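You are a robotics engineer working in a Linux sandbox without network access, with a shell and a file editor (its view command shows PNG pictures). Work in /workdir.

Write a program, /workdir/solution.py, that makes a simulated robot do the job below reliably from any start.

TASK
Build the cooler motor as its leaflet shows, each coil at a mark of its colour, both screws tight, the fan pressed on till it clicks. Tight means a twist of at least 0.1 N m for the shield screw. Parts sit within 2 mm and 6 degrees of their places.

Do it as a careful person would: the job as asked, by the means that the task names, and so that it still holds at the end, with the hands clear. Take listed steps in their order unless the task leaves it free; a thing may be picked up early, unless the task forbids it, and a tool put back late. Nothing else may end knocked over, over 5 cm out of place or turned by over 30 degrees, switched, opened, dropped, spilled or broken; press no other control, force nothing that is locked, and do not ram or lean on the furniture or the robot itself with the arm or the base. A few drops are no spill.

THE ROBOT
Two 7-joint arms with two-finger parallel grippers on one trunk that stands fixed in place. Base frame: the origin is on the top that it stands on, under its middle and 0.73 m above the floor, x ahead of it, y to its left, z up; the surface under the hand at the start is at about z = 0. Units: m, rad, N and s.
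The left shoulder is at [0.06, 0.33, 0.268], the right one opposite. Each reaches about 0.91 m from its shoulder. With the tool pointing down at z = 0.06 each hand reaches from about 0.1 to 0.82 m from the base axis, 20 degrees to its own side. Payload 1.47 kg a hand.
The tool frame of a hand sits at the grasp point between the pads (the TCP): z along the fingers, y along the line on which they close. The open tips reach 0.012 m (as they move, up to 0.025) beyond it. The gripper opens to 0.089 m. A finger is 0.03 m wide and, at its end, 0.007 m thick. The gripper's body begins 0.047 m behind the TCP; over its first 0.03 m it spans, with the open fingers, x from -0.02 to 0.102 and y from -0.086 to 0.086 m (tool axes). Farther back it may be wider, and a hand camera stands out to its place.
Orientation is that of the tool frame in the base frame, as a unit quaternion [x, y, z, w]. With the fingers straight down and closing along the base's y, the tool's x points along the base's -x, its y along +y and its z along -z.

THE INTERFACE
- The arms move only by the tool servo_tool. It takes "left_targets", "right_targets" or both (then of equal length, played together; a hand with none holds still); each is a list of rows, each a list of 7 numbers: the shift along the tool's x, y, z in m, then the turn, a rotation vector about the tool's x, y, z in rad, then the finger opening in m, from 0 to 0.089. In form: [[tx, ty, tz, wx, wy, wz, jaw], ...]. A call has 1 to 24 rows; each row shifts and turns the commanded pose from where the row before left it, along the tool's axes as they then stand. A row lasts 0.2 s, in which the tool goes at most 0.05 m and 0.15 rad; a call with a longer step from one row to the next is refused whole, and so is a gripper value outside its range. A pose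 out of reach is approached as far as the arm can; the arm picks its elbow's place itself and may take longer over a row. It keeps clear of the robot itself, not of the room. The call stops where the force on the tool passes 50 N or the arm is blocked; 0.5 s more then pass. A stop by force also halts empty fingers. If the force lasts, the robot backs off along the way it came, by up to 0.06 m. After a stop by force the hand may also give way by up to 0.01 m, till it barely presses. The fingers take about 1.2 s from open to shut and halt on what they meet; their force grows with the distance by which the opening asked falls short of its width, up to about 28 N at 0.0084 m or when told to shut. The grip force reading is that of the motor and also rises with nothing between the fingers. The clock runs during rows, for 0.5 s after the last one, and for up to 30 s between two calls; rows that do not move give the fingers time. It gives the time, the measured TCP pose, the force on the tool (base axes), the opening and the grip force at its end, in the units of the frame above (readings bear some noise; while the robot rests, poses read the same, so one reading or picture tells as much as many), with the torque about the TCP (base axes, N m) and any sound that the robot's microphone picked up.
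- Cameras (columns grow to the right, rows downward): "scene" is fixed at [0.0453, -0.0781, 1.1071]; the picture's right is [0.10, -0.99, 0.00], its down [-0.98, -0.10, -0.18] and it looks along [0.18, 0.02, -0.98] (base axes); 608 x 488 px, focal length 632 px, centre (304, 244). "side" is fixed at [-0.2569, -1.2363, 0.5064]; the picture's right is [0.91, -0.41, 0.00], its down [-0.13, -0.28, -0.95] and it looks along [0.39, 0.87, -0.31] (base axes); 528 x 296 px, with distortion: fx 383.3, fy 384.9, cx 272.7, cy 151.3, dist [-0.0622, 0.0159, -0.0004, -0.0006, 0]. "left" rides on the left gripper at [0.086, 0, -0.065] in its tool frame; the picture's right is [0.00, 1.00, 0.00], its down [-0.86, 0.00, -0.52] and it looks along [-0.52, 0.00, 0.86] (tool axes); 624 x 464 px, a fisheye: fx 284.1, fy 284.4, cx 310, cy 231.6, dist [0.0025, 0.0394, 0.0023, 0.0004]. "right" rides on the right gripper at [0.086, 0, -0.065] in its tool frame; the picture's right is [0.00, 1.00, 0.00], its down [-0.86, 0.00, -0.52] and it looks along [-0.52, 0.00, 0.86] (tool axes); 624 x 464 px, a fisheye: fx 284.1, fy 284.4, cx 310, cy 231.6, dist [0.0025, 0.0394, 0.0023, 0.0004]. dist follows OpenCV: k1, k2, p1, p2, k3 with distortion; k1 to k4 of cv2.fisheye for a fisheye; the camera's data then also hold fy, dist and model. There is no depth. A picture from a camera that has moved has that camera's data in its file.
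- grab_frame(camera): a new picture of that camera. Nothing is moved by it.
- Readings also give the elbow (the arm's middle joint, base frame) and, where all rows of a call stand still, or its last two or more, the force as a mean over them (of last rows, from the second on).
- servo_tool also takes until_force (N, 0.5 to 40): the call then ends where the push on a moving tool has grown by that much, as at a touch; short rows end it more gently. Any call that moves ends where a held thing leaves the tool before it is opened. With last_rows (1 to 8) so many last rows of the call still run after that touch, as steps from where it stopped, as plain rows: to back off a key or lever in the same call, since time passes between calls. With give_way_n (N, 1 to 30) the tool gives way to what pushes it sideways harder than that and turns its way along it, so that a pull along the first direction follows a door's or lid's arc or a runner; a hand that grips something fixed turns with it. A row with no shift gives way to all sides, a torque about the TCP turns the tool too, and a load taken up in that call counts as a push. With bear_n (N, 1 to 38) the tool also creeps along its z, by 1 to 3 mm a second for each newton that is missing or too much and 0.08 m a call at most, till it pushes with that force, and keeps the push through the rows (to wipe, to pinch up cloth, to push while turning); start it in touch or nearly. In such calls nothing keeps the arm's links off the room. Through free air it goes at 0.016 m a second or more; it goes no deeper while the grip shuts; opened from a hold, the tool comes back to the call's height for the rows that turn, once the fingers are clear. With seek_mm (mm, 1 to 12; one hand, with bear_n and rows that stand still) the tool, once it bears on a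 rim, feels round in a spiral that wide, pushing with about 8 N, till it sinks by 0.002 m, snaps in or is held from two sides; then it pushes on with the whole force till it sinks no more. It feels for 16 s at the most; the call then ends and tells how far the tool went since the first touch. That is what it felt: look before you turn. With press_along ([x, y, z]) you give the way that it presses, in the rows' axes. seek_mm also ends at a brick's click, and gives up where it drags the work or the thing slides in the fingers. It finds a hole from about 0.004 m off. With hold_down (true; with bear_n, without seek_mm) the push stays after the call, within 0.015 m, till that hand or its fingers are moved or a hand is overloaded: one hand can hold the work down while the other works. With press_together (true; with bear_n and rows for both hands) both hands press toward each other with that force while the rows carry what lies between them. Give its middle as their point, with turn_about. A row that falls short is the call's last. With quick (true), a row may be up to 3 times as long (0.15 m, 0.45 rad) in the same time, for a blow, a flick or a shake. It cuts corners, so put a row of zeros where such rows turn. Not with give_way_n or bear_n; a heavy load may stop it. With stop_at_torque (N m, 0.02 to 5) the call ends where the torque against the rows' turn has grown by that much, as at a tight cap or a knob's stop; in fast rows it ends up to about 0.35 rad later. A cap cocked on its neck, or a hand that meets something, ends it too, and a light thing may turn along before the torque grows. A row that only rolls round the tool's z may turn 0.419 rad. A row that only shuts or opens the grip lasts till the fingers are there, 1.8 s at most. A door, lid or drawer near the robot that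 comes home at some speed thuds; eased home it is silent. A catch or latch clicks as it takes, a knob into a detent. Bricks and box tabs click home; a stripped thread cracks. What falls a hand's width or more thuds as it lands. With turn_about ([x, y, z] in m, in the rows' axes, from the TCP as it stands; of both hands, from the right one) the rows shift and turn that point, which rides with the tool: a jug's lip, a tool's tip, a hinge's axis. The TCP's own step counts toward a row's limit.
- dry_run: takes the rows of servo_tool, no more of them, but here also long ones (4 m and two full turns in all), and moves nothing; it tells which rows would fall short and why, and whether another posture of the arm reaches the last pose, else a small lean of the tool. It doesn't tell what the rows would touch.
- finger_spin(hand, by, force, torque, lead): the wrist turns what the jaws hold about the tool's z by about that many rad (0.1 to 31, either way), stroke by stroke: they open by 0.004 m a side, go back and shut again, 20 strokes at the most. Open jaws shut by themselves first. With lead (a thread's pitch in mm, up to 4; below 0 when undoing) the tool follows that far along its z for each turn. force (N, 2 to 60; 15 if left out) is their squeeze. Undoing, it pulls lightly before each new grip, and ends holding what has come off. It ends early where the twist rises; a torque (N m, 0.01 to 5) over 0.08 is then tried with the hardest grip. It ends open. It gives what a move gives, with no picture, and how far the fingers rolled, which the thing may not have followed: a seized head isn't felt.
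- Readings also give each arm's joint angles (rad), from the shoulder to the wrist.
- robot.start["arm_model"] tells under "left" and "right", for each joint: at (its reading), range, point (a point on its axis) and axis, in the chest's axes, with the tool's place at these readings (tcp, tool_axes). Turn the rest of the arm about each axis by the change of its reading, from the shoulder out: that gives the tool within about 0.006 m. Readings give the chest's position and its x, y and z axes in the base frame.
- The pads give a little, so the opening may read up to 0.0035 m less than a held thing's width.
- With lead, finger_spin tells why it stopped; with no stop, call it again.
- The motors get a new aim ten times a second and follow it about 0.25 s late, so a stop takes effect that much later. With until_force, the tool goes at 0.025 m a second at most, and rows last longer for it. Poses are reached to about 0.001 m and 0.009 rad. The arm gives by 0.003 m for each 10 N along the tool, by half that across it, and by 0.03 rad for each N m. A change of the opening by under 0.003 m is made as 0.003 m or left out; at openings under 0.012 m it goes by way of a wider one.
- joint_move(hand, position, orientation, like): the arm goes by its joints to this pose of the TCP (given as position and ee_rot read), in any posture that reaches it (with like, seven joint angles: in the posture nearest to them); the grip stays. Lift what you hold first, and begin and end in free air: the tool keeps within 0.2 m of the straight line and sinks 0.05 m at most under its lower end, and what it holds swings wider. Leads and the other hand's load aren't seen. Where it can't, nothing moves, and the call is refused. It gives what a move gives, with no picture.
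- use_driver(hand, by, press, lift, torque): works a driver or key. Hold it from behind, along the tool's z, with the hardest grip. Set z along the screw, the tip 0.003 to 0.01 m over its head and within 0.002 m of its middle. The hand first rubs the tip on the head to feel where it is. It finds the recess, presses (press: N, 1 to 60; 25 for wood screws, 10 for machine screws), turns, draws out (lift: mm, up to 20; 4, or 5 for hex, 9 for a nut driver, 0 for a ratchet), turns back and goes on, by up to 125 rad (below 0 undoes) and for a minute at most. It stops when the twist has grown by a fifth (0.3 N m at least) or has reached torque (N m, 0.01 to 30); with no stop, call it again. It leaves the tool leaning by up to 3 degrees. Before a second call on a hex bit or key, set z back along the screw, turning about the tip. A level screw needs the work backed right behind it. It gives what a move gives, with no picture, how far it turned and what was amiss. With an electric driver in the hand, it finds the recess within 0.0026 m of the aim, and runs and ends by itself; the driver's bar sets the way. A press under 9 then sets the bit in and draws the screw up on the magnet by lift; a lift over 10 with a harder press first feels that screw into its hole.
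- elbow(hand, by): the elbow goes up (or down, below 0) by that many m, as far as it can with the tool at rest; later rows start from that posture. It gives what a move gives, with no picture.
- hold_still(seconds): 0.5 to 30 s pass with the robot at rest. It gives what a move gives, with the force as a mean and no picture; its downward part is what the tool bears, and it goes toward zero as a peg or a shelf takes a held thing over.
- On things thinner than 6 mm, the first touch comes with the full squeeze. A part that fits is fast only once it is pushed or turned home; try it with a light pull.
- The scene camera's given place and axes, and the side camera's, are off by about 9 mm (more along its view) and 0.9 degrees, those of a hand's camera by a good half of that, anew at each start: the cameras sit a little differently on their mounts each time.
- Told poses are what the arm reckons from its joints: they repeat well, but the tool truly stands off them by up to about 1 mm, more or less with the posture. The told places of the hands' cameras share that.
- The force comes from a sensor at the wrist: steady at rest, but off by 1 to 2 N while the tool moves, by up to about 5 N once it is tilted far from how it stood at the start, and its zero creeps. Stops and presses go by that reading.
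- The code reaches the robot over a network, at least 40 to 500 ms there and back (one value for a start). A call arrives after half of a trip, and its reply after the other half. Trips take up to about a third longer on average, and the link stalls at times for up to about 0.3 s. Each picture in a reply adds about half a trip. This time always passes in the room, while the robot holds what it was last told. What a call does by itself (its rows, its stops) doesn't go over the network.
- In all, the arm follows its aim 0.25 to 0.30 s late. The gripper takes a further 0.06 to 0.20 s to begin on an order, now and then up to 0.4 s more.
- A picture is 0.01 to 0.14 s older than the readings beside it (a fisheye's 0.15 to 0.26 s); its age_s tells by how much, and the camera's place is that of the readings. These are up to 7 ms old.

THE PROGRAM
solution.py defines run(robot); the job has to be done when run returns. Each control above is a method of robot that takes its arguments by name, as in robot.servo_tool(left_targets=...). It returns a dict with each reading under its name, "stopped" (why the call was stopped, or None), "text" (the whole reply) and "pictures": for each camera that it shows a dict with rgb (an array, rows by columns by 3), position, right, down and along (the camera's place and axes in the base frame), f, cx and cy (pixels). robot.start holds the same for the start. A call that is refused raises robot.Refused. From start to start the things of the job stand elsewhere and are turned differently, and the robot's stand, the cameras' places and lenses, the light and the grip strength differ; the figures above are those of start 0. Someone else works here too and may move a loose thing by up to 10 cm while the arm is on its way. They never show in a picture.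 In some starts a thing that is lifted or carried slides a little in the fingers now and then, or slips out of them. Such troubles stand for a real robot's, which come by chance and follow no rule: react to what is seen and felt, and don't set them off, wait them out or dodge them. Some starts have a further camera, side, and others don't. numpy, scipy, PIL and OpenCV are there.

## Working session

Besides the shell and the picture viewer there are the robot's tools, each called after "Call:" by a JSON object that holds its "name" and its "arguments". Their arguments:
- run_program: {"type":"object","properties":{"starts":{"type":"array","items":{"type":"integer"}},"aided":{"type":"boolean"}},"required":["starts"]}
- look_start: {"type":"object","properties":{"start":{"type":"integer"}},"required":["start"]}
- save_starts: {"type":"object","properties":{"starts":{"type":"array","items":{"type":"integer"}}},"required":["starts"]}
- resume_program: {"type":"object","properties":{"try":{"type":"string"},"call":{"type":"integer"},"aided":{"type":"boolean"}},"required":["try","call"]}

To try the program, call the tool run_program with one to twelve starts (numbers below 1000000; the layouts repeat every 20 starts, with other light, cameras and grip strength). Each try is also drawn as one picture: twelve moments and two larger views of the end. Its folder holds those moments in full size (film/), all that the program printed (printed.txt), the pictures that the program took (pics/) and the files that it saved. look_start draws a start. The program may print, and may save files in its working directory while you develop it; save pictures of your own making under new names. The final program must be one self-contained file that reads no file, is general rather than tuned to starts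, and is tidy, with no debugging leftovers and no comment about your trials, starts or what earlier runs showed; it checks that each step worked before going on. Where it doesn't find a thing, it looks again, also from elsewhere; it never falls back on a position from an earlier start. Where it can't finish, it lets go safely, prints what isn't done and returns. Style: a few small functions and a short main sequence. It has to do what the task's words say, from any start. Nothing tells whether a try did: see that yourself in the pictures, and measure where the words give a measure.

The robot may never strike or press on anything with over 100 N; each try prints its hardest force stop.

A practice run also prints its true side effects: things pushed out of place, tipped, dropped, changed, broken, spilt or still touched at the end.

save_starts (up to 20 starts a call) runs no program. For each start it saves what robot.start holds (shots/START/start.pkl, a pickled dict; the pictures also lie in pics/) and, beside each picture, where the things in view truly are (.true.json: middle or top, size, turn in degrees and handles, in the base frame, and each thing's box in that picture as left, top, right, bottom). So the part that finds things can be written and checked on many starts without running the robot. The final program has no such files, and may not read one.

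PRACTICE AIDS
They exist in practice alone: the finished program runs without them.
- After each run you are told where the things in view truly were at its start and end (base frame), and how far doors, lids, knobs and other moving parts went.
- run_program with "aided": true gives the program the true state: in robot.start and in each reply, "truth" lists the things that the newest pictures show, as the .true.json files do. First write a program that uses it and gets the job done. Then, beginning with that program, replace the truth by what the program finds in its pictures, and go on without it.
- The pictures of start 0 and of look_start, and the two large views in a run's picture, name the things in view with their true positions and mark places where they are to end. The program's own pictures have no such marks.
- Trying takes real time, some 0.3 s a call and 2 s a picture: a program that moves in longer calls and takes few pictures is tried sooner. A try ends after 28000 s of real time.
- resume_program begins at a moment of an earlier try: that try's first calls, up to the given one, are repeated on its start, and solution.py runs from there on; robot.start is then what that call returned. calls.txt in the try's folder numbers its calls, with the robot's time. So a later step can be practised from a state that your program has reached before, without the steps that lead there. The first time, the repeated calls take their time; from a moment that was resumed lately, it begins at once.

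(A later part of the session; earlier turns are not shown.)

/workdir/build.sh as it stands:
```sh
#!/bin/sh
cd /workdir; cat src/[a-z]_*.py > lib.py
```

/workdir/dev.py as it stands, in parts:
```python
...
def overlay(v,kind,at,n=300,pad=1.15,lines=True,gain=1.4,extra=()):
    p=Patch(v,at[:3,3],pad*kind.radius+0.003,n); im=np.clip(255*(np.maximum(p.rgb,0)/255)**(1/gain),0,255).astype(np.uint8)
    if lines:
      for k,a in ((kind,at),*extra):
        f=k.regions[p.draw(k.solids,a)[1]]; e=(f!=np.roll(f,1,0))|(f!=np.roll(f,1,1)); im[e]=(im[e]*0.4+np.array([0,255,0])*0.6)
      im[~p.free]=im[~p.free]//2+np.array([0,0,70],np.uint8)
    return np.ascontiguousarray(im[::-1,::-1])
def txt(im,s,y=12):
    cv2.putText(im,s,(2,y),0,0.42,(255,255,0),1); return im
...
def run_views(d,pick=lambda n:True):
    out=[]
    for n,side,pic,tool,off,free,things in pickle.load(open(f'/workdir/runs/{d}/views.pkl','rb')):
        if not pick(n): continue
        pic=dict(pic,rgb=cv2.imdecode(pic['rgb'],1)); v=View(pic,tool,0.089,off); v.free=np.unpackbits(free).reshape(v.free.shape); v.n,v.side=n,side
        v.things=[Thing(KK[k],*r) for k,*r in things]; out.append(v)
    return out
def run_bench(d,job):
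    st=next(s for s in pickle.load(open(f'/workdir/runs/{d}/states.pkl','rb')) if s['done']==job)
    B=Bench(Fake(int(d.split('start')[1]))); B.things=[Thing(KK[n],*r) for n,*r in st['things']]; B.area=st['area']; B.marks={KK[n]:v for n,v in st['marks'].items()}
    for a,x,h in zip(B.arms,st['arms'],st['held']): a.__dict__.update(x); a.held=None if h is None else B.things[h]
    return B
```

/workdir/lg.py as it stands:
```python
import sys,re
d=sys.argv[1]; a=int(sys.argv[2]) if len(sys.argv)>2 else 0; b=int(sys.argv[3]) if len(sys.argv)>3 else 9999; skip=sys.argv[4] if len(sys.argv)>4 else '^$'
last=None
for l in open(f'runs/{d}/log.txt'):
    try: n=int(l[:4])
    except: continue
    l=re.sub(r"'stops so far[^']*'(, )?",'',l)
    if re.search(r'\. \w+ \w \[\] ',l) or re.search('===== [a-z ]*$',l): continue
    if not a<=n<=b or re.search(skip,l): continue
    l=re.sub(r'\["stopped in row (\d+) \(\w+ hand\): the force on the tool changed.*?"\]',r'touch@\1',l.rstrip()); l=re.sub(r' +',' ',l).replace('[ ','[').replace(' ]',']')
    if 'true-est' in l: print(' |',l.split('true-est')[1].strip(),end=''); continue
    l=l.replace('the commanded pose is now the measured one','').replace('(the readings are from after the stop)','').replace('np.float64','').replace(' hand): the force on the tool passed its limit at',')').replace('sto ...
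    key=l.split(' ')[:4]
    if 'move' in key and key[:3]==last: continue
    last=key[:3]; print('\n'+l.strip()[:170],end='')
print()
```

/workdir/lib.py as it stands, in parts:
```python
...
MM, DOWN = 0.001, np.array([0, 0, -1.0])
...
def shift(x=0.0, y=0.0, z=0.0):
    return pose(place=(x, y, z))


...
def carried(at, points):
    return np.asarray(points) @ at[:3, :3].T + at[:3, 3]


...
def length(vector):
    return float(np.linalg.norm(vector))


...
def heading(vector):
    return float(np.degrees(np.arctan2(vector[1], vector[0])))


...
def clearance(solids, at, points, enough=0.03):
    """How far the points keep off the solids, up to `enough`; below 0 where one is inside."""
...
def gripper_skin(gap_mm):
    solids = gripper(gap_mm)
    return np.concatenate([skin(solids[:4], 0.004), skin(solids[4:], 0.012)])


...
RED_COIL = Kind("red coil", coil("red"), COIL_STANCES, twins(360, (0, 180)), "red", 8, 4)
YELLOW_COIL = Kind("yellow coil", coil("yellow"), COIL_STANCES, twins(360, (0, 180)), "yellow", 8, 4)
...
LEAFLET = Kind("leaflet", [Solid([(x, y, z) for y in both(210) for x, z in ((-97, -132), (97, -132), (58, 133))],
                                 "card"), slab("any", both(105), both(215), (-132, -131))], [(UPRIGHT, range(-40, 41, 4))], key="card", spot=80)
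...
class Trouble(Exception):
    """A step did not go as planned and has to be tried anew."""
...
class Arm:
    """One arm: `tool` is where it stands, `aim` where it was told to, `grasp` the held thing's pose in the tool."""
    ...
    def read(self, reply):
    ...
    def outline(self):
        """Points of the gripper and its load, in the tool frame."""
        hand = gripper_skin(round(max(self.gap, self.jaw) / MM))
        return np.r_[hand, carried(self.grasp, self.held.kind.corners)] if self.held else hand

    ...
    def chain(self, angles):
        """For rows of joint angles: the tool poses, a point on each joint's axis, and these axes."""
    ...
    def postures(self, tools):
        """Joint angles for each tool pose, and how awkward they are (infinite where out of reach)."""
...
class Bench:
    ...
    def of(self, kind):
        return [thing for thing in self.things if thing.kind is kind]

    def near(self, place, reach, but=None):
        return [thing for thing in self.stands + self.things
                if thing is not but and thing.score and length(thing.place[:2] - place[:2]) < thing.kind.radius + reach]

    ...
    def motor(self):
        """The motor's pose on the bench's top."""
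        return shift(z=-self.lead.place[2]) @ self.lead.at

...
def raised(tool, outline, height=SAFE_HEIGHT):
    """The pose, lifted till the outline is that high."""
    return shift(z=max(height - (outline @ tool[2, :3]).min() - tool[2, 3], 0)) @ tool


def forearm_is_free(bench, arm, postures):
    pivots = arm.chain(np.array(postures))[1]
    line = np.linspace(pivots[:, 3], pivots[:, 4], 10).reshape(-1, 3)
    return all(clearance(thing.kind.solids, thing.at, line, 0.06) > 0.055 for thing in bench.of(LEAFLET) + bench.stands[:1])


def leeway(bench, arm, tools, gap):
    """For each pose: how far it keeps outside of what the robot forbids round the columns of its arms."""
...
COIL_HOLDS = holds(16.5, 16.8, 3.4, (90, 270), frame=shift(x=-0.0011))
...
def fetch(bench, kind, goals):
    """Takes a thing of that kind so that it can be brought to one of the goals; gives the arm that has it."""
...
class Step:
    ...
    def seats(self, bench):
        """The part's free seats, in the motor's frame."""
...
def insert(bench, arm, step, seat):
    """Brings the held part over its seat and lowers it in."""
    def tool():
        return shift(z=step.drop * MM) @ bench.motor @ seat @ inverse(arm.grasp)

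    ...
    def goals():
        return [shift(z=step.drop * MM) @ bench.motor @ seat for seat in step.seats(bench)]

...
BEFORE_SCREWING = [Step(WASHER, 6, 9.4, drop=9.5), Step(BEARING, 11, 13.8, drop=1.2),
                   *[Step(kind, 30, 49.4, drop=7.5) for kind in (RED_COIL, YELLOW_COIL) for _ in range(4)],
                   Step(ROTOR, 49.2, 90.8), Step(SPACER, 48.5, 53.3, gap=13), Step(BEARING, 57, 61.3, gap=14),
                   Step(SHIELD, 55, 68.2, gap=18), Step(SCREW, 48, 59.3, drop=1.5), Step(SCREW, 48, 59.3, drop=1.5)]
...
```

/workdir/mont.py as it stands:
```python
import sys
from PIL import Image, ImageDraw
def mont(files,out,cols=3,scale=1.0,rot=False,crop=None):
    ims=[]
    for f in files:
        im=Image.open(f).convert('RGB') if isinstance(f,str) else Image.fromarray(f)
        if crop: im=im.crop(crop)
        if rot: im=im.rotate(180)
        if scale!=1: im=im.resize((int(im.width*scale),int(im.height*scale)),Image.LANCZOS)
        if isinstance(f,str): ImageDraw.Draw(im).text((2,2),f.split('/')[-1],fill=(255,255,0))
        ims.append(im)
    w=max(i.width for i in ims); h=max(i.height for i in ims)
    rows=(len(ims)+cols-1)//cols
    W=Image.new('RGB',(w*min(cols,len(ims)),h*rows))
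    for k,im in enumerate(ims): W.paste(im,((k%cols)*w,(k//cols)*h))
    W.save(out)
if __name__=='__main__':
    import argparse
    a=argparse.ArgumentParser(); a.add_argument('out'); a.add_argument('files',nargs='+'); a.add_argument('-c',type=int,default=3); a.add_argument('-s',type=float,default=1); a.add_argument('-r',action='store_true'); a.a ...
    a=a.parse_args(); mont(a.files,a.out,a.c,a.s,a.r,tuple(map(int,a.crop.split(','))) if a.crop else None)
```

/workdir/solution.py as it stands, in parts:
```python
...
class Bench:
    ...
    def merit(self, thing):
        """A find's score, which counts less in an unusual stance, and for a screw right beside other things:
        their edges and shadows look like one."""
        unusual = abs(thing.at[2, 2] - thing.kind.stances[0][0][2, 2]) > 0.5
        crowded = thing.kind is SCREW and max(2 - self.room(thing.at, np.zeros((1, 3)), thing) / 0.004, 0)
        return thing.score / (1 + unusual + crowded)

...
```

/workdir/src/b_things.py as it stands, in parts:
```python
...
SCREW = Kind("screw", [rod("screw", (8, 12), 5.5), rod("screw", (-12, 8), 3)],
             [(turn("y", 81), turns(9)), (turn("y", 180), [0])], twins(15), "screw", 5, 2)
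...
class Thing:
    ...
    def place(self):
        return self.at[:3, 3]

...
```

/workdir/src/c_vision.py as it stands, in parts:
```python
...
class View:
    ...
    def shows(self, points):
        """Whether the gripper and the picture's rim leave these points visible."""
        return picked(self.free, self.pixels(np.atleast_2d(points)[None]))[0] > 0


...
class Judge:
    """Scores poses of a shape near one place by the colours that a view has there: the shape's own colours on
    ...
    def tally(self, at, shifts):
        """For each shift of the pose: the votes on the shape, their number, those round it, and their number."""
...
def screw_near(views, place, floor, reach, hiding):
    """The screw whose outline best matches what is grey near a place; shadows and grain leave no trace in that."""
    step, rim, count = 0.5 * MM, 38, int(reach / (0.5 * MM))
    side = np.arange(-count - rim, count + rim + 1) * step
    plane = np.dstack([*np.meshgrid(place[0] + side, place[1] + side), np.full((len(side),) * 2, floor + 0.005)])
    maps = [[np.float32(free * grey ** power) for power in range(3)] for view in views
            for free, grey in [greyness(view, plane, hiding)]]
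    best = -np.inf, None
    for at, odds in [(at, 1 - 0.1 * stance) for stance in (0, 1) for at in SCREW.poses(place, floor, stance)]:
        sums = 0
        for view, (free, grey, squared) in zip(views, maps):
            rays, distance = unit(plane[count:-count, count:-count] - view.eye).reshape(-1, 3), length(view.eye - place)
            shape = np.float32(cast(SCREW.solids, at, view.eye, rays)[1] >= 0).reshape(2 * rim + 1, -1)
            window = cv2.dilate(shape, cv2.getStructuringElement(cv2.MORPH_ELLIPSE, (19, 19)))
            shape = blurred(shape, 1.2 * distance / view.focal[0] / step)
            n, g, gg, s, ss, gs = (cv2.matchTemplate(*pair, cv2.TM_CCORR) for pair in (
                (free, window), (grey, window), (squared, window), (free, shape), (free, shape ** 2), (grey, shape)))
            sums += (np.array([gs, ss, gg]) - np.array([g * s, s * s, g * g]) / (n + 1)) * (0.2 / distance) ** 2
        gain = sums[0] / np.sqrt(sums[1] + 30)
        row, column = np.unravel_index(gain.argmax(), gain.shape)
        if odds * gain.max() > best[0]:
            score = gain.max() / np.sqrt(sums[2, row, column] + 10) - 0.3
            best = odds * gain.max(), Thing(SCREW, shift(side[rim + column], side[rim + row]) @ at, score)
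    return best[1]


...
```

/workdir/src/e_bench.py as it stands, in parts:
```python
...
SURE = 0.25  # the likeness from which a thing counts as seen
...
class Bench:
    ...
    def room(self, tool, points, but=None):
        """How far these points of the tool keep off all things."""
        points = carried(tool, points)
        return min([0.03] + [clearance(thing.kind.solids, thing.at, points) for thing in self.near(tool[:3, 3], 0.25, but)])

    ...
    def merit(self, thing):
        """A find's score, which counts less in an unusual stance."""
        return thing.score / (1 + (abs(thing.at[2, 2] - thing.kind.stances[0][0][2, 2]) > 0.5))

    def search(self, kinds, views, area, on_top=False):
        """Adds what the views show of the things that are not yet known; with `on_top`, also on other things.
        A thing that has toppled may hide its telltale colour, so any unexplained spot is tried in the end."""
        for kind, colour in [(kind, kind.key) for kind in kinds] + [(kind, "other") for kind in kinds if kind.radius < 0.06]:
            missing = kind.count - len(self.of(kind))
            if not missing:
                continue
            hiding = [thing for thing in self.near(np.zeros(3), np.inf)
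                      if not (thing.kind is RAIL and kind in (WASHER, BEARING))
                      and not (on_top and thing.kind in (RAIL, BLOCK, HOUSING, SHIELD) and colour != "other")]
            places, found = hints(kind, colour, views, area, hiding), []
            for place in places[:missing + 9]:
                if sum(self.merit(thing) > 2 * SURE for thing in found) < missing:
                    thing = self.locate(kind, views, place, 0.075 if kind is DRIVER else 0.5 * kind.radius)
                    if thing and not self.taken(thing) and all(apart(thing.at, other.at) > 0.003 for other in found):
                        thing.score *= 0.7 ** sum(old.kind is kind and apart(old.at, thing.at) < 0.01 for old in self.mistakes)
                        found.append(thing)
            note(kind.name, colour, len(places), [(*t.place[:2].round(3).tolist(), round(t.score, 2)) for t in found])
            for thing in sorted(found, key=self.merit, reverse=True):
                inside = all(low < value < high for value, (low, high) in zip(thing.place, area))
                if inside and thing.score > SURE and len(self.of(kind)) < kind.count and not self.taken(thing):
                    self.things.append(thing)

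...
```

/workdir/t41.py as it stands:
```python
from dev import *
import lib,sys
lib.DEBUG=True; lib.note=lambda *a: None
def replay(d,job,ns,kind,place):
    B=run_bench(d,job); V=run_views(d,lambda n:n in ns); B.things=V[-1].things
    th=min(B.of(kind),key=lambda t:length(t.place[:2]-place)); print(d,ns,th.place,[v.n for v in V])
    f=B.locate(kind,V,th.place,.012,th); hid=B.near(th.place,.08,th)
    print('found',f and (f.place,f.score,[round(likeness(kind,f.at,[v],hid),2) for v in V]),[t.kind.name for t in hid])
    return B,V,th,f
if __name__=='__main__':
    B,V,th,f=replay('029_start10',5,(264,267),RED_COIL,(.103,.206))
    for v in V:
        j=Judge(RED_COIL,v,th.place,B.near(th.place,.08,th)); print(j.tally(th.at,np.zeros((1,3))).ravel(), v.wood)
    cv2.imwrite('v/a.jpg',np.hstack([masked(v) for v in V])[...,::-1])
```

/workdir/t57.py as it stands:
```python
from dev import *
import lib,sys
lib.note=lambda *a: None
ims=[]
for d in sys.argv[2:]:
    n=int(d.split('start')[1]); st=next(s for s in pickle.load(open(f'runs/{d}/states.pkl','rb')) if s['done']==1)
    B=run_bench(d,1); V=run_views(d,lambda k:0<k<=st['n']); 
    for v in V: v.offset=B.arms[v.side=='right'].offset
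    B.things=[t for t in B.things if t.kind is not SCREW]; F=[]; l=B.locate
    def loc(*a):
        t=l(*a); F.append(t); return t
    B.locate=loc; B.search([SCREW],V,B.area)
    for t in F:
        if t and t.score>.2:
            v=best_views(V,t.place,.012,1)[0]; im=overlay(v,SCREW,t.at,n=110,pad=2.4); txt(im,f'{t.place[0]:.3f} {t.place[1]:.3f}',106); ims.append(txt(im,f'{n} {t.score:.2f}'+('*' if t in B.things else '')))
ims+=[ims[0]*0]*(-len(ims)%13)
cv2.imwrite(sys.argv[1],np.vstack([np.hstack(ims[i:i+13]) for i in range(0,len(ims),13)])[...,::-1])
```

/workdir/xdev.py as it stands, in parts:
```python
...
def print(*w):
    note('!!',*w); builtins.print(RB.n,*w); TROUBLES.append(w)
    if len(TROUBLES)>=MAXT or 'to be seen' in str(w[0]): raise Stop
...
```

View /workdir/v/a.jpg

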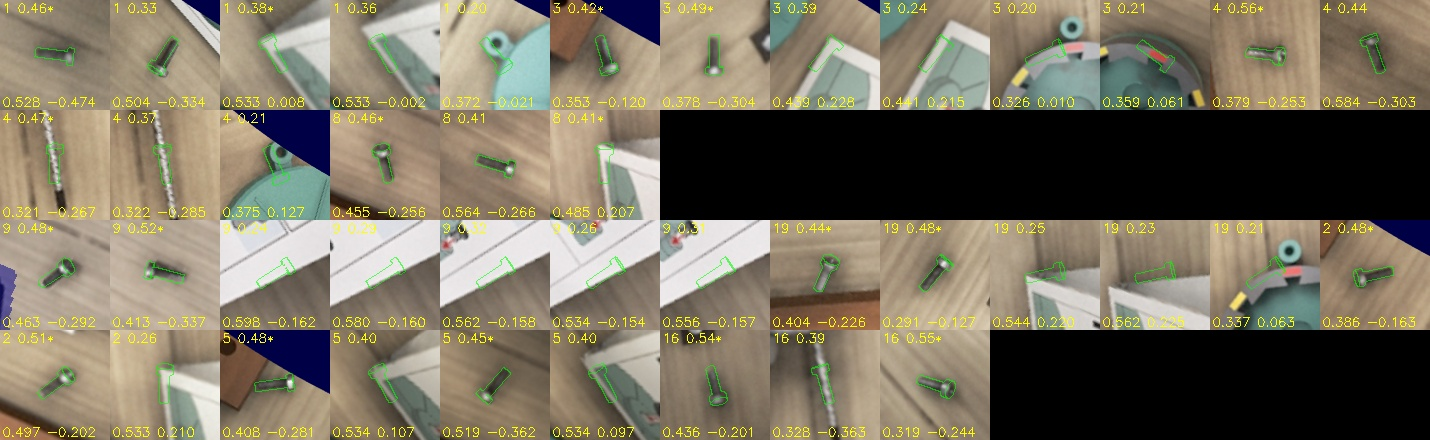

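```bash
cd /workdir; python - <<'E'
p='src/e_bench.py'; s=open(p).read()
s=s.replace('''        """A find's score, which counts less in an unusual stance."""
        return thing.score / (1 + (abs(thing.at[2, 2] - thing.kind.stances[0][0][2, 2]) > 0.5))''','''        """A find's score, which counts less in an unusual stance, and for a screw right beside other things:
        their edges look like one."""
        unusual = abs(thing.at[2, 2] - thing.kind.stances[0][0][2, 2]) > 0.5
        crowded = thing.kind is SCREW and max(1 - self.room(thing.at, np.zeros((1, 3)), thing) / 0.015, 0)
        return thing.score / (1 + unusual + 2 * crowded)''')
s=s.replace("if sum(self.merit(thing) > 2 * SURE for thing in found) < missing:","if sum(self.merit(thing) > 1.8 * SURE for thing in found) < missing:")
open(p,'w').write(s)
p='src/c_vision.py'; s=open(p).read()
s=s.replace("step, rim, count = 0.5 * MM, 38,","step, rim, count = 0.5 * MM, 42,").replace("(19, 19)","(27, 27)").replace("score = gain.max() / np.sqrt(sums[2, row, column] + 10) - 0.3","score = float(gain.max() / np.sqrt(sums[2, row, column] + 10) - 0.3)")
open(p,'w').write(s)
E
./build.sh; sed -i "s/txt(im,f'{n} {t.score:.2f}'/txt(im,f'{n} {t.score:.2f} {B.merit(t):.2f}'/" t57.py; (python t57.py v/b.png 032_start{1,3,4,8} &  python t57.py v/c.png 032_start{9,19} 029_start{2,5,16}; wait); python -c "
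import cv2,numpy as np; cv2.imwrite('v/a.jpg',np.vstack([cv2.imread('v/b.png'),cv2.imread('v/c.png')]))"; python lg.py 032_start3 100 135 'track|held' | cut -c1-200 | head -30;  python lg.py 032_start8 60 400 'track|held|move|gap|proud|left |touch' | cut -c1-200 | grep -A12 -B6 -m1 "no way"
```

```text
 | [-0.5 0.9 -1.2] yaw 59.0 60 tilt 1
106 . servo_tool r ['row 10 (right) 50 N ; the commanded pose is now the m'] [0. 0.3 1.1]
106 left 0.3 [0.6 1.7]
112 . servo_tool r touch@13 [0. 0.5 0.9]
112 proud 0.0
113 ===== job 3 t 298.1 real 1076 cpu 147
114 move red coil inf None
116 !! the right arm finds no way; trying again
116 move red coil inf None
116 !! the right arm finds no way; trying again
116 move red coil inf None
116 !! the right arm finds no way; trying again
116 move red coil inf None
120 confirm red coil 0.61 [0. -1.7 0. -0. -0. -1.] | [-0.7 1.9 0.] yaw -121.0 -121 tilt 0
123 confirm red coil 0.58 [-0.5 0.6 -0. -0. 0. -2.2] | [-0.2 1.3 0.] yaw -121.0 -123 tilt 0
126 gap 16.8 16.8 | [0.4 0.8 1.3] yaw 90.0 89 tilt 0 | [0.2 1.5 1.5] yaw 91.0 91 tilt 0
```

View /workdir/v/a.jpg

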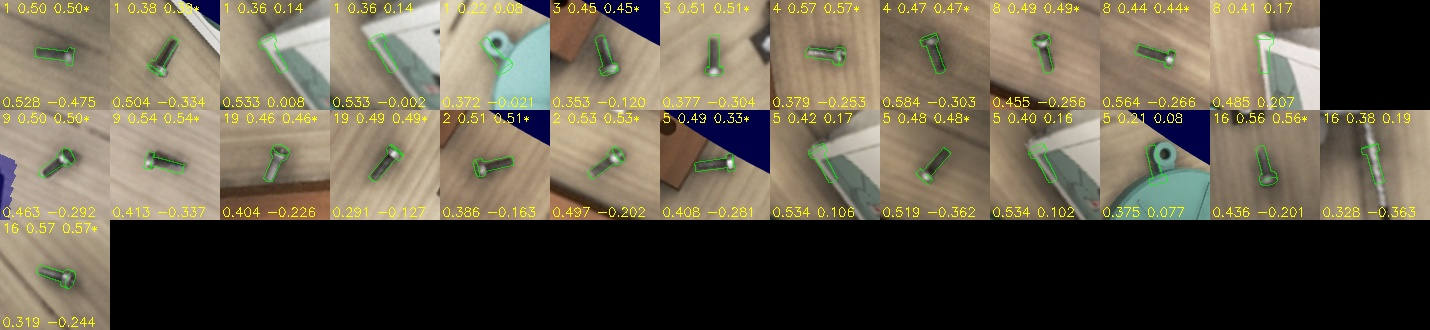

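```bash
cd /workdir; for s in 3 8 17; do echo "--- $s"; grep -h -B3 "no way" runs/032_start$s/log.txt | grep -v "move \|true-est" | cut -c1-250 | awk '!seen[$0]++' | head -14; done; grep -c REFUSED runs/032_start*/log.txt | tr '\n' ' '; grep -h REFUSED runs/032_start*/log.txt | sed 's/.*\] //' | cut -c1-130 | sort | uniq -c | sort -rn | head
```

```text
--- 3
 116 !! the right arm finds no way; trying again
--
--- 8
 194 !! the left arm finds no way; trying again
--
 200 !! the left arm finds no way; trying again
 205 confirm red coil 0.63 [-0.1  0.1  0.   0.  -0.  -0.6]
 208 gap 26.9 26.000000000000004
 210 !! the left arm finds no way; trying again
 210 !! the left arm finds no way
--- 17
 143 red coil other 4 [(0.189, 0.245, 0.57)]
 146 !! the right arm finds no way; trying again
 146 !! the right arm finds no way
runs/032_start1/log.txt:4 runs/032_start11/log.txt:1 runs/032_start12/log.txt:1 runs/032_start14/log.txt:0 runs/032_start15/log.txt:0 runs/032_start17/log.txt:0 runs/032_start19/log.txt:0 runs/032_start3/log.txt:0 runs/032_start4/log.txt:0 runs/032_start6/log.txt:0 runs/032_start8/log.txt:6 runs/032_start9/log.txt:0      12 it found no way there; nothing moved
```

```bash
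cd /workdir; cat t36.py | cut -c1-250; cat t22.py | cut -c1-250
```

```text
from t21 import *
def why(B,th,choice):
    for hold in choice:
        for arm in B.arms:
            tools=np.array([th.at@tw@hold.tool for tw in th.kind.twins]); hand=gripper_skin(round(hold.opening*1e3))
            spare=leeway(B,arm,tools,hold.opening); lowest=(hand@tools[:,2,:3].T).min(0)+tools[:,2,3]
            ok=(tools[:,2,2]<-.5)&(np.abs(tools[:,2,1])<.24)
            idx=np.flatnonzero(ok)
            if not len(idx): continue
            cost=arm.postures(tools[idx])[1]; hi=arm.postures([raised(t,hand) for t in tools[idx]])[1]
            rows=[(min(lowest[i]+.0015,spare[i],B.room(tools[i],hand,th)),i,c,h) for i,c,h in zip(idx,cost,hi) if np.isfinite(c)]
            if rows:
                m,i,c,h=max(rows); t=tools[i]
                print(arm.side[0],f'cost{hold.cost:.1f} low{lowest[i]*1e3:.1f} spare{spare[i]*1e3:.1f} room{B.room(t,hand,th)*1e3:.1f} c{c:.1f} h{h:.1f} z{t[:3,2].round(2)} cam{heading(t[:3,0]):.0f}',forearm_is_free(B,arm,arm.postures([t])[0]))
if __name__=='__main__':
    B,H=truth_bench(7); th=[t for t in B.of(SCREW) if t.place[0]>.55][0]
    why(B,th,HOLDS[SCREW]+SHIFTING_HOLDS[SCREW])
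    B,H=truth_bench(18); th=B.of(SPACER)[0]
    why(B,th,HOLDS[SPACER]+SHIFTING_HOLDS[SPACER])
from t21 import *
def fpick(B,th,arm,hold,twin):
    th.at=twin; arm.held=th; arm.grasp=inverse(hold.tool); arm.gap=hold.width-.0005
    tool=twin@hold.tool; out.append(f'<{arm.side[0]} c{hold.cost:.0f} tilt{np.degrees(np.arccos(min(1,-tool[2,2]))):.0f} room{B.room(tool,gripper_skin(round(hold.opening*1e3)),th)*1e3:.0f}')
def flay(B,arm,at):
    arm.held.at=at; arm.held=None; out.append(f'{at[:2,3].round(2).tolist()} z{at[2,2]:.1f}>')
lib.pick=fpick; lib.lay_down=flay
for n in range(int(sys.argv[1]),int(sys.argv[2])):
    B,H=truth_bench(n); res=[]; t0=time.time()
    for st in BEFORE_SCREWING+AFTER_SCREWING:
        th=next((t for t in B.of(st.kind) if not t.fitted),None)
        if not th: continue
        seats=st.seats(B); goals=[shift(z=st.drop*MM)@B.motor@s for s in seats]; out=[]; p0=[t.place[:2].round(2).tolist() for t in B.of(st.kind) if not t.fitted][0]
        try:
            arm=fetch(B,st.kind,dict.fromkeys(B.arms,goals)); th=arm.held; at=where_to(B,arm,goals); arm.held=None
            th.at=shift(z=-st.drop*MM)@at
        except Trouble as e:
            out.append(str(e)); th.at=B.motor@seats[0]; th.score=1
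        th.fitted=True
        if len(out)>1 or '<' not in out[0]: res.append(f'{st.kind.name} {p0} '+' '.join(out))
    print(n,round(time.time()-t0),' | '.join(res),flush=True)
```

```bash
cd /workdir; python lg.py 032_start8 170 212 'track|held' | cut -c1-210; python lg.py 032_start17 60 147 'track|held|touch|left |proud|move .*(left|right)' | cut -c1-190 | uniq | tail -22
```

```text
171 confirm red coil 0.64 [-0. -0.6 -0. 0. 0. -0.7] | [-0.4 -1.1 0.] yaw 179.0 179 tilt 0
174 gap 16.4 16.8 | [-1. -0.5 -1.4] yaw -90.0 -89 tilt 1 | [0.1 -0.7 0.7] yaw -90.0 -91 tilt 1
184 left -2.9 [-0.8 -0.4]
190 . servo_tool l touch@12 [0. 0.2 -0.2]
190 proud -0.5
191 ===== job 5 t 514.0 real 1462 cpu 174
192 move red coil inf None
194 !! the left arm finds no way; trying again
194 move red coil inf None
195 REFUSED joint_move left [0.1 0.229 0.148] [0.89 0.23 0.37 -0.1] [2.12 -0.74 0. 2.97 -0.36 1.63 2.74] it found no way there; nothing moved
195 REFUSED joint_move left [0.1 0.229 0.148] [0.89 0.23 0.37 -0.1] [2.12 -0.74 0. 2.97 -0.36 1.63 2.74] it found no way there; nothing moved
196 REFUSED joint_move left [0.1 0.229 0.148] [0.89 0.23 0.37 -0.1] [2.12 -0.74 0. 2.97 -0.36 1.63 2.74] it found no way there; nothing moved
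198 REFUSED joint_move left [0.1 0.229 0.148] [0.89 0.23 0.37 -0.1] [2.12 -0.74 0. 2.97 -0.36 1.63 2.74] it found no way there; nothing moved
199 REFUSED joint_move left [0.082 0.25 0.33] [0.9 0.23 0.34 -0.12] [2.22 -0.9 0. 2.5 -0.28 2.23 2.63] it found no way there; nothing moved
200 REFUSED joint_move left [0.1 0.229 0.148] [0.89 0.23 0.37 -0.1] [2.12 -0.74 0. 2.97 -0.36 1.63 2.74] it found no way there; nothing moved
200 !! the left arm finds no way; trying again
200 move red coil inf None
202 confirm red coil 0.66 [0.2 -0.4 -0. -0. -0. -0.7] | [-1.9 0.1 0.] yaw 118.0 117 tilt 0
205 confirm red coil 0.63 [-0.1 0.1 0. 0. -0. -0.6] | [-1.8 0. -0.] yaw 118.0 117 tilt 0
208 gap 26.9 26.000000000000004
210 !! the left arm finds no way; trying again
210 !! the left arm finds no way; trying again
210 !! the left arm finds no way; trying again
210 !! the left arm finds no way; trying again
210 !! the left arm finds no way; trying again
210 !! the left arm finds no way
105 confirm bearing 0.82 [-0.1 0.2 -0. 0. -0. 3.9] | [1.8 -0.1 -0.] yaw -90.0 27 tilt 0
108 gap 25.7 26.000000000000004 | [0.5 -1.5 -0.5] yaw -161.0 -44 tilt 0 | [0.9 -1.2 -0.4] yaw -161.0 -44 tilt 1
125 ===== job 3 t 325.5 real 1100 cpu 165
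126 move red coil inf None
130 confirm red coil 0.55 [0.5 -0.1 0. -0. -0. -0.5] | [0.1 -0.2 0.] yaw -109.0 -108 tilt 0 | [-89.9 41.8 0.] yaw -107.0 -108 tilt 0
133 !! the red coil is not where it was; trying again
143 red coil red 2 [(0.084, 0.103, 0.58)]
143 red coil other 4 [(0.189, 0.245, 0.57)]
143 move red coil inf None
146 !! the right arm finds no way; trying again
146 move red coil inf None
146 !! the right arm finds no way; trying again
146 move red coil inf None
146 !! the right arm finds no way; trying again
146 move red coil inf None
146 !! the right arm finds no way; trying again
146 move red coil inf None
146 !! the right arm finds no way; trying again
146 move red coil inf None
146 !! the right arm finds no way; trying again
146 move red coil inf None
146 !! the right arm finds no way
```

```bash
cd /workdir; cat > t58.py <<'E'
from dev import *
import lib
lib.note=lambda *a: None
def explain(B,arm,tool):
    print(' goal',tool[:3,3],'z',tool[:3,2].round(2),'cam',round(heading(tool[:3,0])),'from',arm.tool[:3,3],arm.angles.round(2),'->',arm.postures([tool])[0].round(2),arm.postures([tool])[1])
    for share,height in ((None, 0), (1, 0.17), (0.85, 0.22), (0.7, 0.3), (1.2, 0.3)):
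        tools=[tool]
        if share:
            middle = arm.chain((arm.angles + arm.postures(tools)[0]) / 2)[0][0]
            middle[:2, 3] = arm.base[:2] + share * (middle[:2, 3] - arm.base[:2])
            tools.insert(0, raised(middle, arm.outline(), height))
        angles,costs=arm.postures(tools); stops=[arm.angles,*angles]; outline=arm.outline()[::3]
        P=np.concatenate([np.linspace(a, b, 14)[1:-1] for a, b in zip(stops, stops[1:])]); T=arm.chain(P)[0]
        w=min(((clearance(t.kind.solids,t.at,carried(x,outline)),t.kind.name) for x in T for t in B.near(x[:3,3],.25,arm.held)),default=None)
        print('  ',share,costs,forearm_is_free(B,arm,P),round(min(carried(x,outline)[:,2].min() for x in T),3),w)
def sw(B,arm,tool):
    explain(B,arm,tool); 
    if arm is B.arms[1]: raise Trouble('x')
    arm.angles=arm.postures([tool])[0][0]; arm.tool=arm.aim=tool
if __name__=='__main__':
    lib.swing=sw; Arm.grip=lambda s,o: None
    B=run_bench('032_start3',3); st=BEFORE_SCREWING[2]; goals=[shift(z=st.drop*MM)@B.motor@s for s in st.seats(B)]
    try: fetch(B,RED_COIL,dict.fromkeys(B.arms,goals))
    except Exception as e: print(repr(e))
E
python t58.py
```

```text
 goal [0.0592 0.1018 0.145 ] z [-0.  0. -1.] cam -30 from [0.3048 0.0588 0.0924] [ 0.96  0.17  0.05  2.26 -0.01  0.71  0.  ] -> [[ 1.57 -0.01 -0.    2.31 -0.    0.84  2.1 ]] [0.105]
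   None [0.105] False 0.072 (0.029763322559630073, 'housing')
   1 [0.0532 0.105 ] False 0.076 (0.03, "arm's column")
   0.85 [0.0531 0.105 ] False 0.081 (0.03, "arm's column")
   0.7 [0.0531 0.105 ] False 0.089 (0.03, "arm's column")
   1.2 [0.0531 0.105 ] False 0.083 (0.03, "arm's column")
Trouble('x')
```

```bash
cd /workdir; python lg.py 032_start3 395 470 'track|held|touch|left |proud|gap' | cut -c1-170 | uniq | head -24; python lg.py 032_start4 296 385 'move|gap' | cut -c1-215 | head -48
```

```text
 | [-0.8 0.6 -0.5] yaw -120.0 -120 tilt 0
404 move yellow coil inf None
407 confirm yellow coil 0.69 [-1.7 0.1 0. 0. -0. -0.2] | [-0.3 -0.1 -0.] yaw -120.0 -120 tilt 0
410 confirm yellow coil 0.66 [0.4 -0.5 -0. -0. -0. -1.1] | [-0.7 0.4 0.] yaw -120.0 -121 tilt 0 | [-0.6 0.4 1.3] yaw -150.0 -150 tilt 0
421 move yellow coil inf None
424 confirm yellow coil 0.69 [-0.1 0. 0. 0. -0. -0.] | [0.1 -0. -0.] yaw -150.0 -150 tilt 0
427 confirm yellow coil 0.66 [0. -0.6 -0. -0. -0. -1.2] | [0.1 0.6 0.] yaw -150.0 -151 tilt 0 | [0.4 0.9 1.2] yaw -120.0 -119 tilt 0
438 !! the yellow coil cannot be taken the right way; trying again
438 move yellow coil inf None
441 confirm yellow coil 0.67 [-0.5 -0.6 0. 0. -0. -0.7] | [0.5 -0.4 -0.] yaw -121.0 -121 tilt 0
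444 confirm yellow coil 0.65 [0.3 -0.6 -0. -0. 0. -2.1] | [0.2 0.2 0.] yaw -121.0 -123 tilt 0 | [0.5 0.7 1.5] yaw -150.0 -150 tilt 0
455 move yellow coil inf None
458 confirm yellow coil 0.69 [0.2 -0.2 0. 0. -0. -0.4] | [-0.2 0.2 -0.] yaw -150.0 -150 tilt 0
461 confirm yellow coil 0.62 [0.1 -1.2 -0. -0. 0. -1.3] | [-0.3 1.4 0.] yaw -150.0 -152 tilt 0 | [-1. 0.6 0.9] yaw -120.0 -120 tilt 0

298 confirm yellow coil 0.66 [-0.8 1.5 0. -0. -0. 1.2] | [0.9 -0.6 -0.] yaw 28.0 28 tilt 0
301 confirm yellow coil 0.61 [-0.2 -0.4 -0. -0. 0. -1.9] | [1.1 -0.1 0.] yaw 28.0 26 tilt 0
307 track housing [0.58 0.58] [-1.7 -0.5 0.1 -0. 0. 0.] 0.0
307 held yellow coil [-0.1 0. -0.6 0.1 -0. 0.2] | [-0.1 0.6 -0.7] yaw 137.0 136 tilt 0
310 track housing [0.55 0.55] [0.3 0.2 -0.5 -0. 0. -0.1] 0.0
310 held yellow coil [-0. 0.1 1.2 -0.1 -0. -0.8] | [-0.3 1. 0.5] yaw 137.0 137 tilt 0
313 . servo_tool l touch@22 [-0.1 1.3 -0.5]
313 left 13.2 [0.4 0.4]
314 . servo_tool l touch@4 [0.1 1.6 -0.8]
314 left 10.8 [0.5 0.7]
315 . servo_tool l touch@4 [0. 1.4 -1.3]
315 left 8.7 [0.6 0.4]
316 . servo_tool l touch@3 [0.2 1.1 -0.9]
316 left 9.2 [0.6 0.4]
317 . servo_tool l ['the left tool went since the first touch: [-0.0023, 0.0026, -0.0003]'] [-0.8 2.8 8.9]
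317 seek None [-1.1 2.9 -1.2]
318 left -1.2 [-1.1 2.9]
321 !! the left hand was held up; trying again
326 confirm yellow coil 0.61 [-0.2 2. 0. 0. -0. -1.8] | [-0.2 -0.7 0.] yaw 23.0 23 tilt 0
329 confirm yellow coil 0.56 [-0.3 -0.5 -0. -0. -0. -2.6] | [0.2 -0.2 0.] yaw 23.0 20 tilt 0
335 track housing [0.63 0.63] [-1.4 1.2 0. -0. 0. 0.2] 0.0
335 held yellow coil [-0.1 0.4 -0.8 -0.1 -0. 1.] | [0.1 0.8 -1.] yaw 136.0 135 tilt 0
338 track housing [0.54 0.54] [0.2 0.2 -0.7 -0. 0. -0.1] 0.0
338 held yellow coil [-0.1 0.1 1.3 -0.1 0. -0.2] | [-0.4 1.5 0.4] yaw 138.0 137 tilt 0
341 . servo_tool r touch@7 [0.2 -0.1 -0.5]
341 left 32.1 [0.1 0.1]
342 . servo_tool r touch@3 [0.3 -0.2 -0.3]
342 left 32.1 [0.2 0.2]
343 . servo_tool r ['the right tool went since the first touch: [-0.003, -0.0004, -0.0002]'] [0.3 -2.5 4.7]
343 seek None [-2.4 0.3 31.7]
344 . servo_tool r touch@3 [0.4 -0.3 0.2]
344 left 31.7 [-2.3 0.7]
345 . servo_tool r ['the right tool went since the first touch: [-0.0005, 0.003, -0.0001]'] [-1.5 -0.1 4.5]
345 seek None [-3.2 4.1 31.9]
346 . servo_tool r touch@3 [0.2 -0.1 0.4]
346 left 31.9 [-3.1 3.7]
347 . servo_tool r ['the right tool went since the first touch: [-0.0001, 0.0035, -0.0002]'] [-1.4 -0.3 3.8]
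347 seek None [-3.1 7.5 31.4]
348 . servo_tool r touch@3 [0.4 -0.3 0.]
348 left 31.4 [-3. 7.]
349 . servo_tool r ['the right tool went since the first touch: [-0.0031, -0.0001, 0.0]'] [0.4 -1.5 5.8]
349 seek None [-6.1 6.8 31.3]
350 . servo_tool r touch@3 [-0.1 -0.6 0.5]
350 left 31.4 [-5.9 6.6]
351 . servo_tool r ['the right tool went since the first touch: [-0.0031, -0.0004, 0.0]'] [0.6 -2.1 4.5]
351 seek None [-9.3 6.4 31.4]
354 held yellow coil [-0.1 -0.1 -1.3 -0.4 -0. 0.] | [-0.1 0.5 0.1] yaw -179.0 180 tilt 0
```

```bash
cd /workdir; sed -n '318,322p' runs/032_start4/calls.txt | cut -c1-300; grep -h "^ 3[12][019] " runs/032_start4/log.txt | cut -c1-250 | tail -4; python lg.py 032_start6 60 200 'move|track' | cut -c1-190 | grep -B22 -A34 -m1 '!!'
```

```text
318 766.3 s servo_tool
319 767.8 s servo_tool
320 768.8 s servo_tool
321 769.7 s servo_tool
322 771.1 s servo_tool
 310       true-est [-0.3  1.   0.5] yaw 137.0 137 tilt 0
 321 !! the left hand was held up; trying again
 329 confirm yellow coil 0.56 [-0.3 -0.5 -0.  -0.  -0.  -2.6]
 329       true-est [ 0.2 -0.2  0. ] yaw 23.0 20 tilt 0
74 gap 25.2 26.000000000000004
77 held washer [-0. -0.4 -0.1 -0.4 0.1 1.4] | [1.9 -0.2 -0.3] yaw -4.0 29 tilt 0
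80 held washer [-0. 0.5 -0.3 -0.1 0.1 -0.7] | [1.4 0.4 -0.4] yaw -3.0 30 tilt 1
84 . servo_tool r touch@7 [-0.1 0.2 0.1]
84 left -1.6 [0. 0.3]
90 . servo_tool r touch@13 [0.1 -0.1 0.2]
90 proud 0.0
91 ===== job 2 t 273.2 real 902 cpu 129
95 confirm bearing 0.68 [-0.6 -0.3 -0. -0. -0. -0.3] | [1.5 0.7 -0.] yaw -90.0 -28 tilt 0
98 confirm bearing 0.72 [0.2 0.1 -0. -0. -0. -6.] | [1.2 0.7 -0.] yaw -90.0 -34 tilt 0
101 gap 26.0 26.000000000000004
104 held bearing [-0.1 -0.1 -0.4 0.3 0. -0.9] | [0.4 0.6 -0.9] yaw -27.0 31 tilt 2
107 held bearing [-0. 0.1 0.3 0.2 -0. -0.4] | [0.9 0.6 -0.] yaw -28.0 30 tilt 2
111 . servo_tool r touch@8 [0.2 0.3 0.]
111 left 2.0 [-1.4 -1.6]
112 . servo_tool r touch@3 [0.2 0.1 -0.1]
112 left 2.0 [-1.4 -1.6]
118 . servo_tool r touch@8 [0.7 0.1 0.3]
118 proud 3.9
119 . servo_tool r touch@6 [0.4 -0.1 0.1]
119 proud 3.6
126 gap 0.0 26.0
127 !! the fingers did not close on the bearing as they should; trying again
137 bearing seal 13 [(0.341, -0.236, 0.12), (0.373, -0.235, -0.11), (0.306, -0.172, 0.05), (0.305, -0.175, 0.06), (0.306, -0.21, -0.02), (0.406, -0.209, -0.17), (0.402, -
137 bearing other 3 []
155 bearing seal 12 [(0.303, -0.167, -0.14), (0.339, -0.148, -0.66), (0.352, -0.144, -0.14)]
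155 bearing other 10 [(0.651, -0.448, 0.72)]
159 confirm bearing 0.74 [0.7 0.2 -0. -0. 0. -2.7] | [0.7 0.2 -0.] yaw -90.0 -87 tilt 0
162 confirm bearing 0.74 [0. -0.2 -0. -0. -0. -4.7] | [0.7 0.4 -0.] yaw -90.0 -92 tilt 0
165 gap 26.0 26.000000000000004
168 held bearing [-0. -0.2 -0.9 -0.2 0. -0.2] | [0.2 0.2 -0.8] yaw 32.0 30 tilt 0
171 held bearing [-0. 0.4 0.4 0.2 0. 0.4] | [-0.1 0.1 -0.5] yaw 32.0 30 tilt 0
175 . servo_tool r touch@4 [0. 0. 0.8]
175 left 6.9 [0.4 0.1]
176 . servo_tool r touch@3 [0.2 -0.1 0.6]
176 left 6.9 [0.5 0.2]
177 . servo_tool r ['the right tool went since the first touch: [0.0003, 0.0028, -0.0002]'] [-1. -0.8 5.6]
177 seek None [0.6 2.8 6.4]
178 . servo_tool r touch@2 [0.5 -0.1 0.8]
178 left 6.5 [0.4 2.7]
179 . servo_tool r ['the right tool went since the first touch: [-0.0012, 0.0028, -0.0002]'] [-1.1 -1.1 6.9]
179 seek None [-0.8 5.8 6.3]
180 . servo_tool r touch@3 [-0.1 -0.2 1.]
180 left 6.5 [-0.8 5.7]
181 . servo_tool r ['the right tool went since the first touch: [-0.0029, -0.0003, -0.0002]'] [-0.5 -2.1 8.7]
181 seek None [-3.7 5.2 6.]
182 . servo_tool r touch@3 [0.3 0.3 0.4]
182 left 6.1 [-4.3 4.9]
183 . servo_tool r ['the right tool went since the first touch: [-0.0035, 0.0005, -0.0004]'] [0.1 -2.2 7.]
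183 seek None [-8.1 5.7 5.7]
184 . servo_tool r touch@3 [0.6 0. 1.1]
184 left 5.9 [-8.6 5.6]
185 . servo_tool r ['the right tool went since the first touch: [0.0008, 0.0029, -0.0003]'] [-1.5 -0.2 4.9]
185 seek None [-7.4 8.2 5.5]
188 held bearing [-0. -0. -1.2 -0.1 0. 0.4] | [1.1 -0.7 -1.1] yaw 62.0 60 tilt 1
191 . servo_tool r touch@14 [0.1 -0.2 0.2]
193 !! the bearing would not go in; trying again
```

```bash
cd /workdir; cat > t59.py <<'E'
from dev import *
import lib
lib.note=lambda *a: None
B=run_bench('032_start3',10); st=BEFORE_SCREWING[9]; goals=[shift(z=st.drop*MM)@B.motor@s for s in st.seats(B)]
th=[t for t in B.of(YELLOW_COIL) if not t.fitted][0]; print(len(goals),goals[0][:3,3],heading(goals[0][:3,0]),th.place)
for hold in COIL_HOLDS:
    t=goals[0]@hold.tool; hand=gripper_skin(round(hold.opening*1e3))
    print('cam',round(heading(t[:3,0])),sorted((round(clearance(x.kind.solids,x.at,carried(t,hand))*1e3,1),x.kind.name) for x in B.near(t[:3,3],.25,th))[:3])
    for arm in B.arms:
        a,c=arm.postures([t,raised(t,hand)]); print('  ',arm.side,c,a.round(2).tolist(),leeway(B,arm,t[None],hold.opening),forearm_is_free(B,arm,a))
print(B.of(LEAFLET)[0].place,heading(B.of(LEAFLET)[0].at[:3,0]),B.arms[0].limits.T)
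E
python t59.py; python lg.py 032_start14 60 600 'move|track|held|proud|left |touch' | cut -c1-200 | grep -B3 -A16 -m1 '!!'
```

```text
1 [0.3272 0.081  0.0375] 49.141648888023816 [0.3372 0.3771 0.02  ]
cam 139 [(-0.7, 'screw'), (1.8, 'red coil'), (2.0, 'red coil')]
   left [inf inf] [[0.75, -0.06, 0.0, 2.61, -0.0, 0.59, -3.1], [0.75, -0.23, 0.0, 2.54, -0.0, 0.83, -3.1]] [0.274] True
   right [0.0719 0.0718] [[0.99, 0.29, -0.0, 2.16, 0.0, 0.7, -1.43], [0.99, 0.16, -0.0, 2.1, 0.0, 0.88, -1.43]] [0.0804] True
cam -41 [(-0.7, 'screw'), (1.8, 'red coil'), (2.1, 'red coil')]
   left [0.002 0.002] [[0.75, -0.06, 0.0, 2.61, -0.0, 0.59, 0.04], [0.75, -0.23, 0.0, 2.54, -0.0, 0.83, 0.04]] [0.269] True
   right [0.0855 0.0855] [[0.99, 0.29, -0.0, 2.16, 0.0, 0.7, 1.71], [0.99, 0.16, -0.0, 2.1, 0.0, 0.88, 1.71]] [0.1503] True
[0.5587 0.0421 0.132 ] 6.43899217824499 [[-3.0543 -2.0246 -3.0543 -0.0524 -3.0543 -1.6581 -3.0543]
 [ 3.0543  2.0595  3.0543  3.1591  3.0543  3.1067  3.0543]]
212 confirm red coil 0.65 [0.1 2. 0. 0. -0. -1.4] | [-0.1 -1. -0.] yaw -91.0 -91 tilt 0
215 confirm red coil 0.63 [0.2 -0.3 -0. -0. 0. 0.2] | [-0.3 -0.7 0.] yaw -91.0 -91 tilt 0
218 gap 16.4 16.8
221 !! the motor is not where it was; trying again | [0.1 -0. -0.5] yaw -5.0 -6 tilt 0 | [0.1 -0.3 -0.4] yaw -5.0 -4 tilt 1
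237 ===== job 6 t 575.7 real 1545 cpu 188
241 confirm red coil 0.61 [0.1 -0.7 -0. 0. -0. 4.5] | [-0.6 -0.2 0.] yaw -172.0 -169 tilt 0
244 confirm red coil 0.63 [0.2 0.4 -0. -0. 0. -2.6] | [-0.8 -0.5 0.] yaw -172.0 -171 tilt 0
247 gap 26.8 26.000000000000004 | [-0.8 0.1 0.8] yaw -90.0 -89 tilt 0
258 confirm red coil 0.65 [0.5 0.5 0. 0. -0. -0.6] | [0.5 -0.5 -0.] yaw -90.0 -91 tilt 0
261 confirm red coil 0.64 [0.6 -0.1 -0. 0. -0. 0.1] | [-0.1 -0.4 0.] yaw -90.0 -90 tilt 0
264 gap 16.8 16.8 | [-1.3 -0.1 -4.] yaw -95.0 -94 tilt 3 | [-2. -0.1 -3.2] yaw -96.0 -95 tilt 4
284 ===== job 7 t 679.7 real 1733 cpu 204
289 confirm yellow coil 0.55 [0.5 0.7 0. -0. 0. -0.7] | [-1.3 0.2 0.] yaw -10.0 -10 tilt 0
292 confirm yellow coil 0.62 [0.1 0.8 -0. -0. 0. 0.1] | [-1.3 -0.6 0.] yaw -10.0 -10 tilt 0
295 gap 16.4 16.8
296 !! the yellow coil slipped out; trying again
308 yellow coil yellow 6 [(0.25, 0.166, 0.26)]
312 confirm yellow coil 0.63 [-0.6 0.7 0. -0. 0. -1.4] | [-0.2 -1.9 0.] yaw 7.0 8 tilt 0
315 confirm yellow coil 0.57 [-0.2 -0.5 -0. 0. 0. -0.9] | [0. -1.4 0.] yaw 7.0 7 tilt 0
318 gap 16.4 16.8 | [-0.2 -0.9 -0.3] yaw 40.0 39 tilt 1 | [0.5 -0.7 0.3] yaw 41.0 40 tilt 0
```

```bash
cd /workdir; python lg.py 032_start14 325 700 'move|track|held|proud|left |touch|gap' | cut -c1-200 | grep -B2 -A14 -m1 '!!'; cat > t60.py <<'E'
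from dev import *
V=run_views('032_start14',lambda n:n>296); V=[v for v in V if v.shows(np.array([.25,.165,.012]))[0] and length(v.eye-(.25,.165,0))<.27]
ims=[]
for v in V[-12:]:
    th=[t for t in v.things if t.kind is YELLOW_COIL and length(t.place[:2]-(.25,.165))<.03]
    im=overlay(v,YELLOW_COIL,shift(.25,.165,.012),n=200,pad=1.5,lines=False); ims.append(txt(im,f'{v.n} {length(v.eye-(.25,.165,0)):.2f}'))
ims+=[ims[0]*0]*(-len(ims)%6)
cv2.imwrite('v/a.jpg',np.vstack([np.hstack(ims[i:i+6]) for i in range(0,len(ims),6)])[...,::-1])
E
python t60.py
```

```text
405 confirm yellow coil 0.65 [0.2 0.3 -0. 0. -0. 1.2] | [0.1 -0.8 0.] yaw -91.0 -90 tilt 0 | [-1.1 -0.4 0.] yaw 130.0 130 tilt 0 | [-1.1 0.3 -0.3] yaw 130.0 129 tilt 0
429 ===== job 10 t 983.7 real 2206 cpu 255 | [0. -1.3 -1.7] yaw -10.0 169 tilt 90
435 !! the yellow coil is not where it was; trying again
446 yellow coil yellow 2 [(0.25, 0.165, 0.3)] | [-0.4 -0.5 -1.7] yaw -10.0 168 tilt 90
451 !! the yellow coil is not where it was; trying again
461 yellow coil yellow 3 [(0.25, 0.165, 0.21)]
461 yellow coil other 1 [(0.25, 0.165, 0.21)]
477 yellow coil yellow 4 [(0.251, 0.165, 0.13)]
477 yellow coil other 3 [(0.25, 0.165, 0.13)]
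509 yellow coil yellow 1 [(0.25, 0.167, 0.18)]
509 yellow coil other 13 [(0.25, 0.167, 0.18), (0.384, -0.184, -0.02), (0.401, -0.282, 0.01), (0.189, -0.174, -0.03), (0.189, -0.189, -0.02), (0.394, -0.282, 0.03)]
566 yellow coil yellow 4 [(0.248, 0.165, 0.07)]
566 yellow coil other 16 [(0.248, 0.165, 0.07), (0.189, -0.264, -0.17)]
566 !! no yellow coil is to be seen; trying again
```

View /workdir/v/a.jpg

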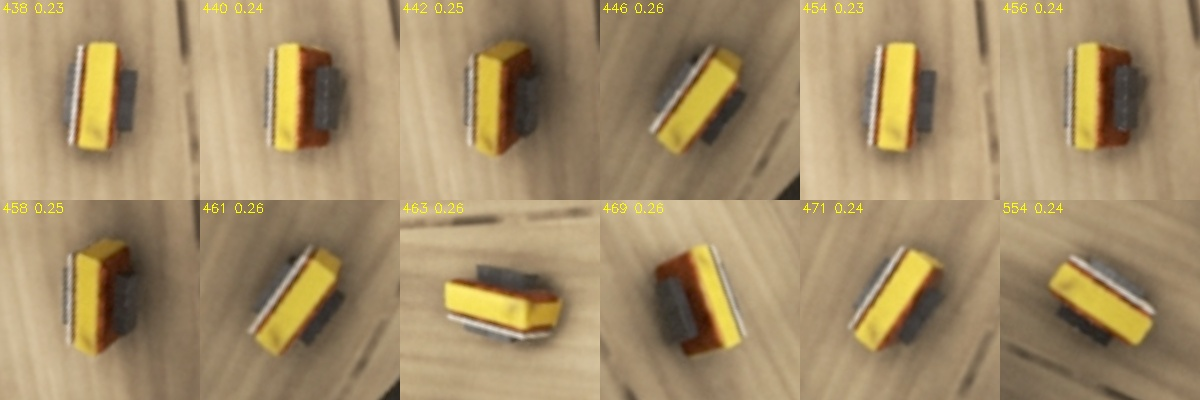

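```bash
cd /workdir; cat > t60.py <<'E'
from t41 import *
ims=[]
for ns in ((432,435),(448,451)):
    V=run_views('032_start14',lambda n:ns[0]-2<=n<=ns[1]); V=V[-2:] 
    B,V,th,f=replay('032_start14',10,[v.n for v in V],YELLOW_COIL,(.25,.165))
    for v in V:
        ims+=[overlay(v,YELLOW_COIL,f.at,n=260,pad=1.5,lines=l) for l in (False,True)]
        j=Judge(YELLOW_COIL,v,f.place,[]); print(j.tally(f.at,np.zeros((1,3))).ravel())
cv2.imwrite('v/a.jpg',np.vstack([np.hstack(ims[:4]),np.hstack(ims[4:])])[...,::-1])
E
python t60.py | cut -c1-200
```

```text
032_start14 [435] [0.25   0.1663 0.0137] [435]
found None ['post', "arm's column", 'shield']Traceback (most recent call last):
  File "/workdir/t60.py", line 7, in <module>
    ims+=[overlay(v,YELLOW_COIL,f.at,n=260,pad=1.5,lines=l) for l in (False,True)]
                                ^^^^
AttributeError: 'NoneType' object has no attribute 'at'
```

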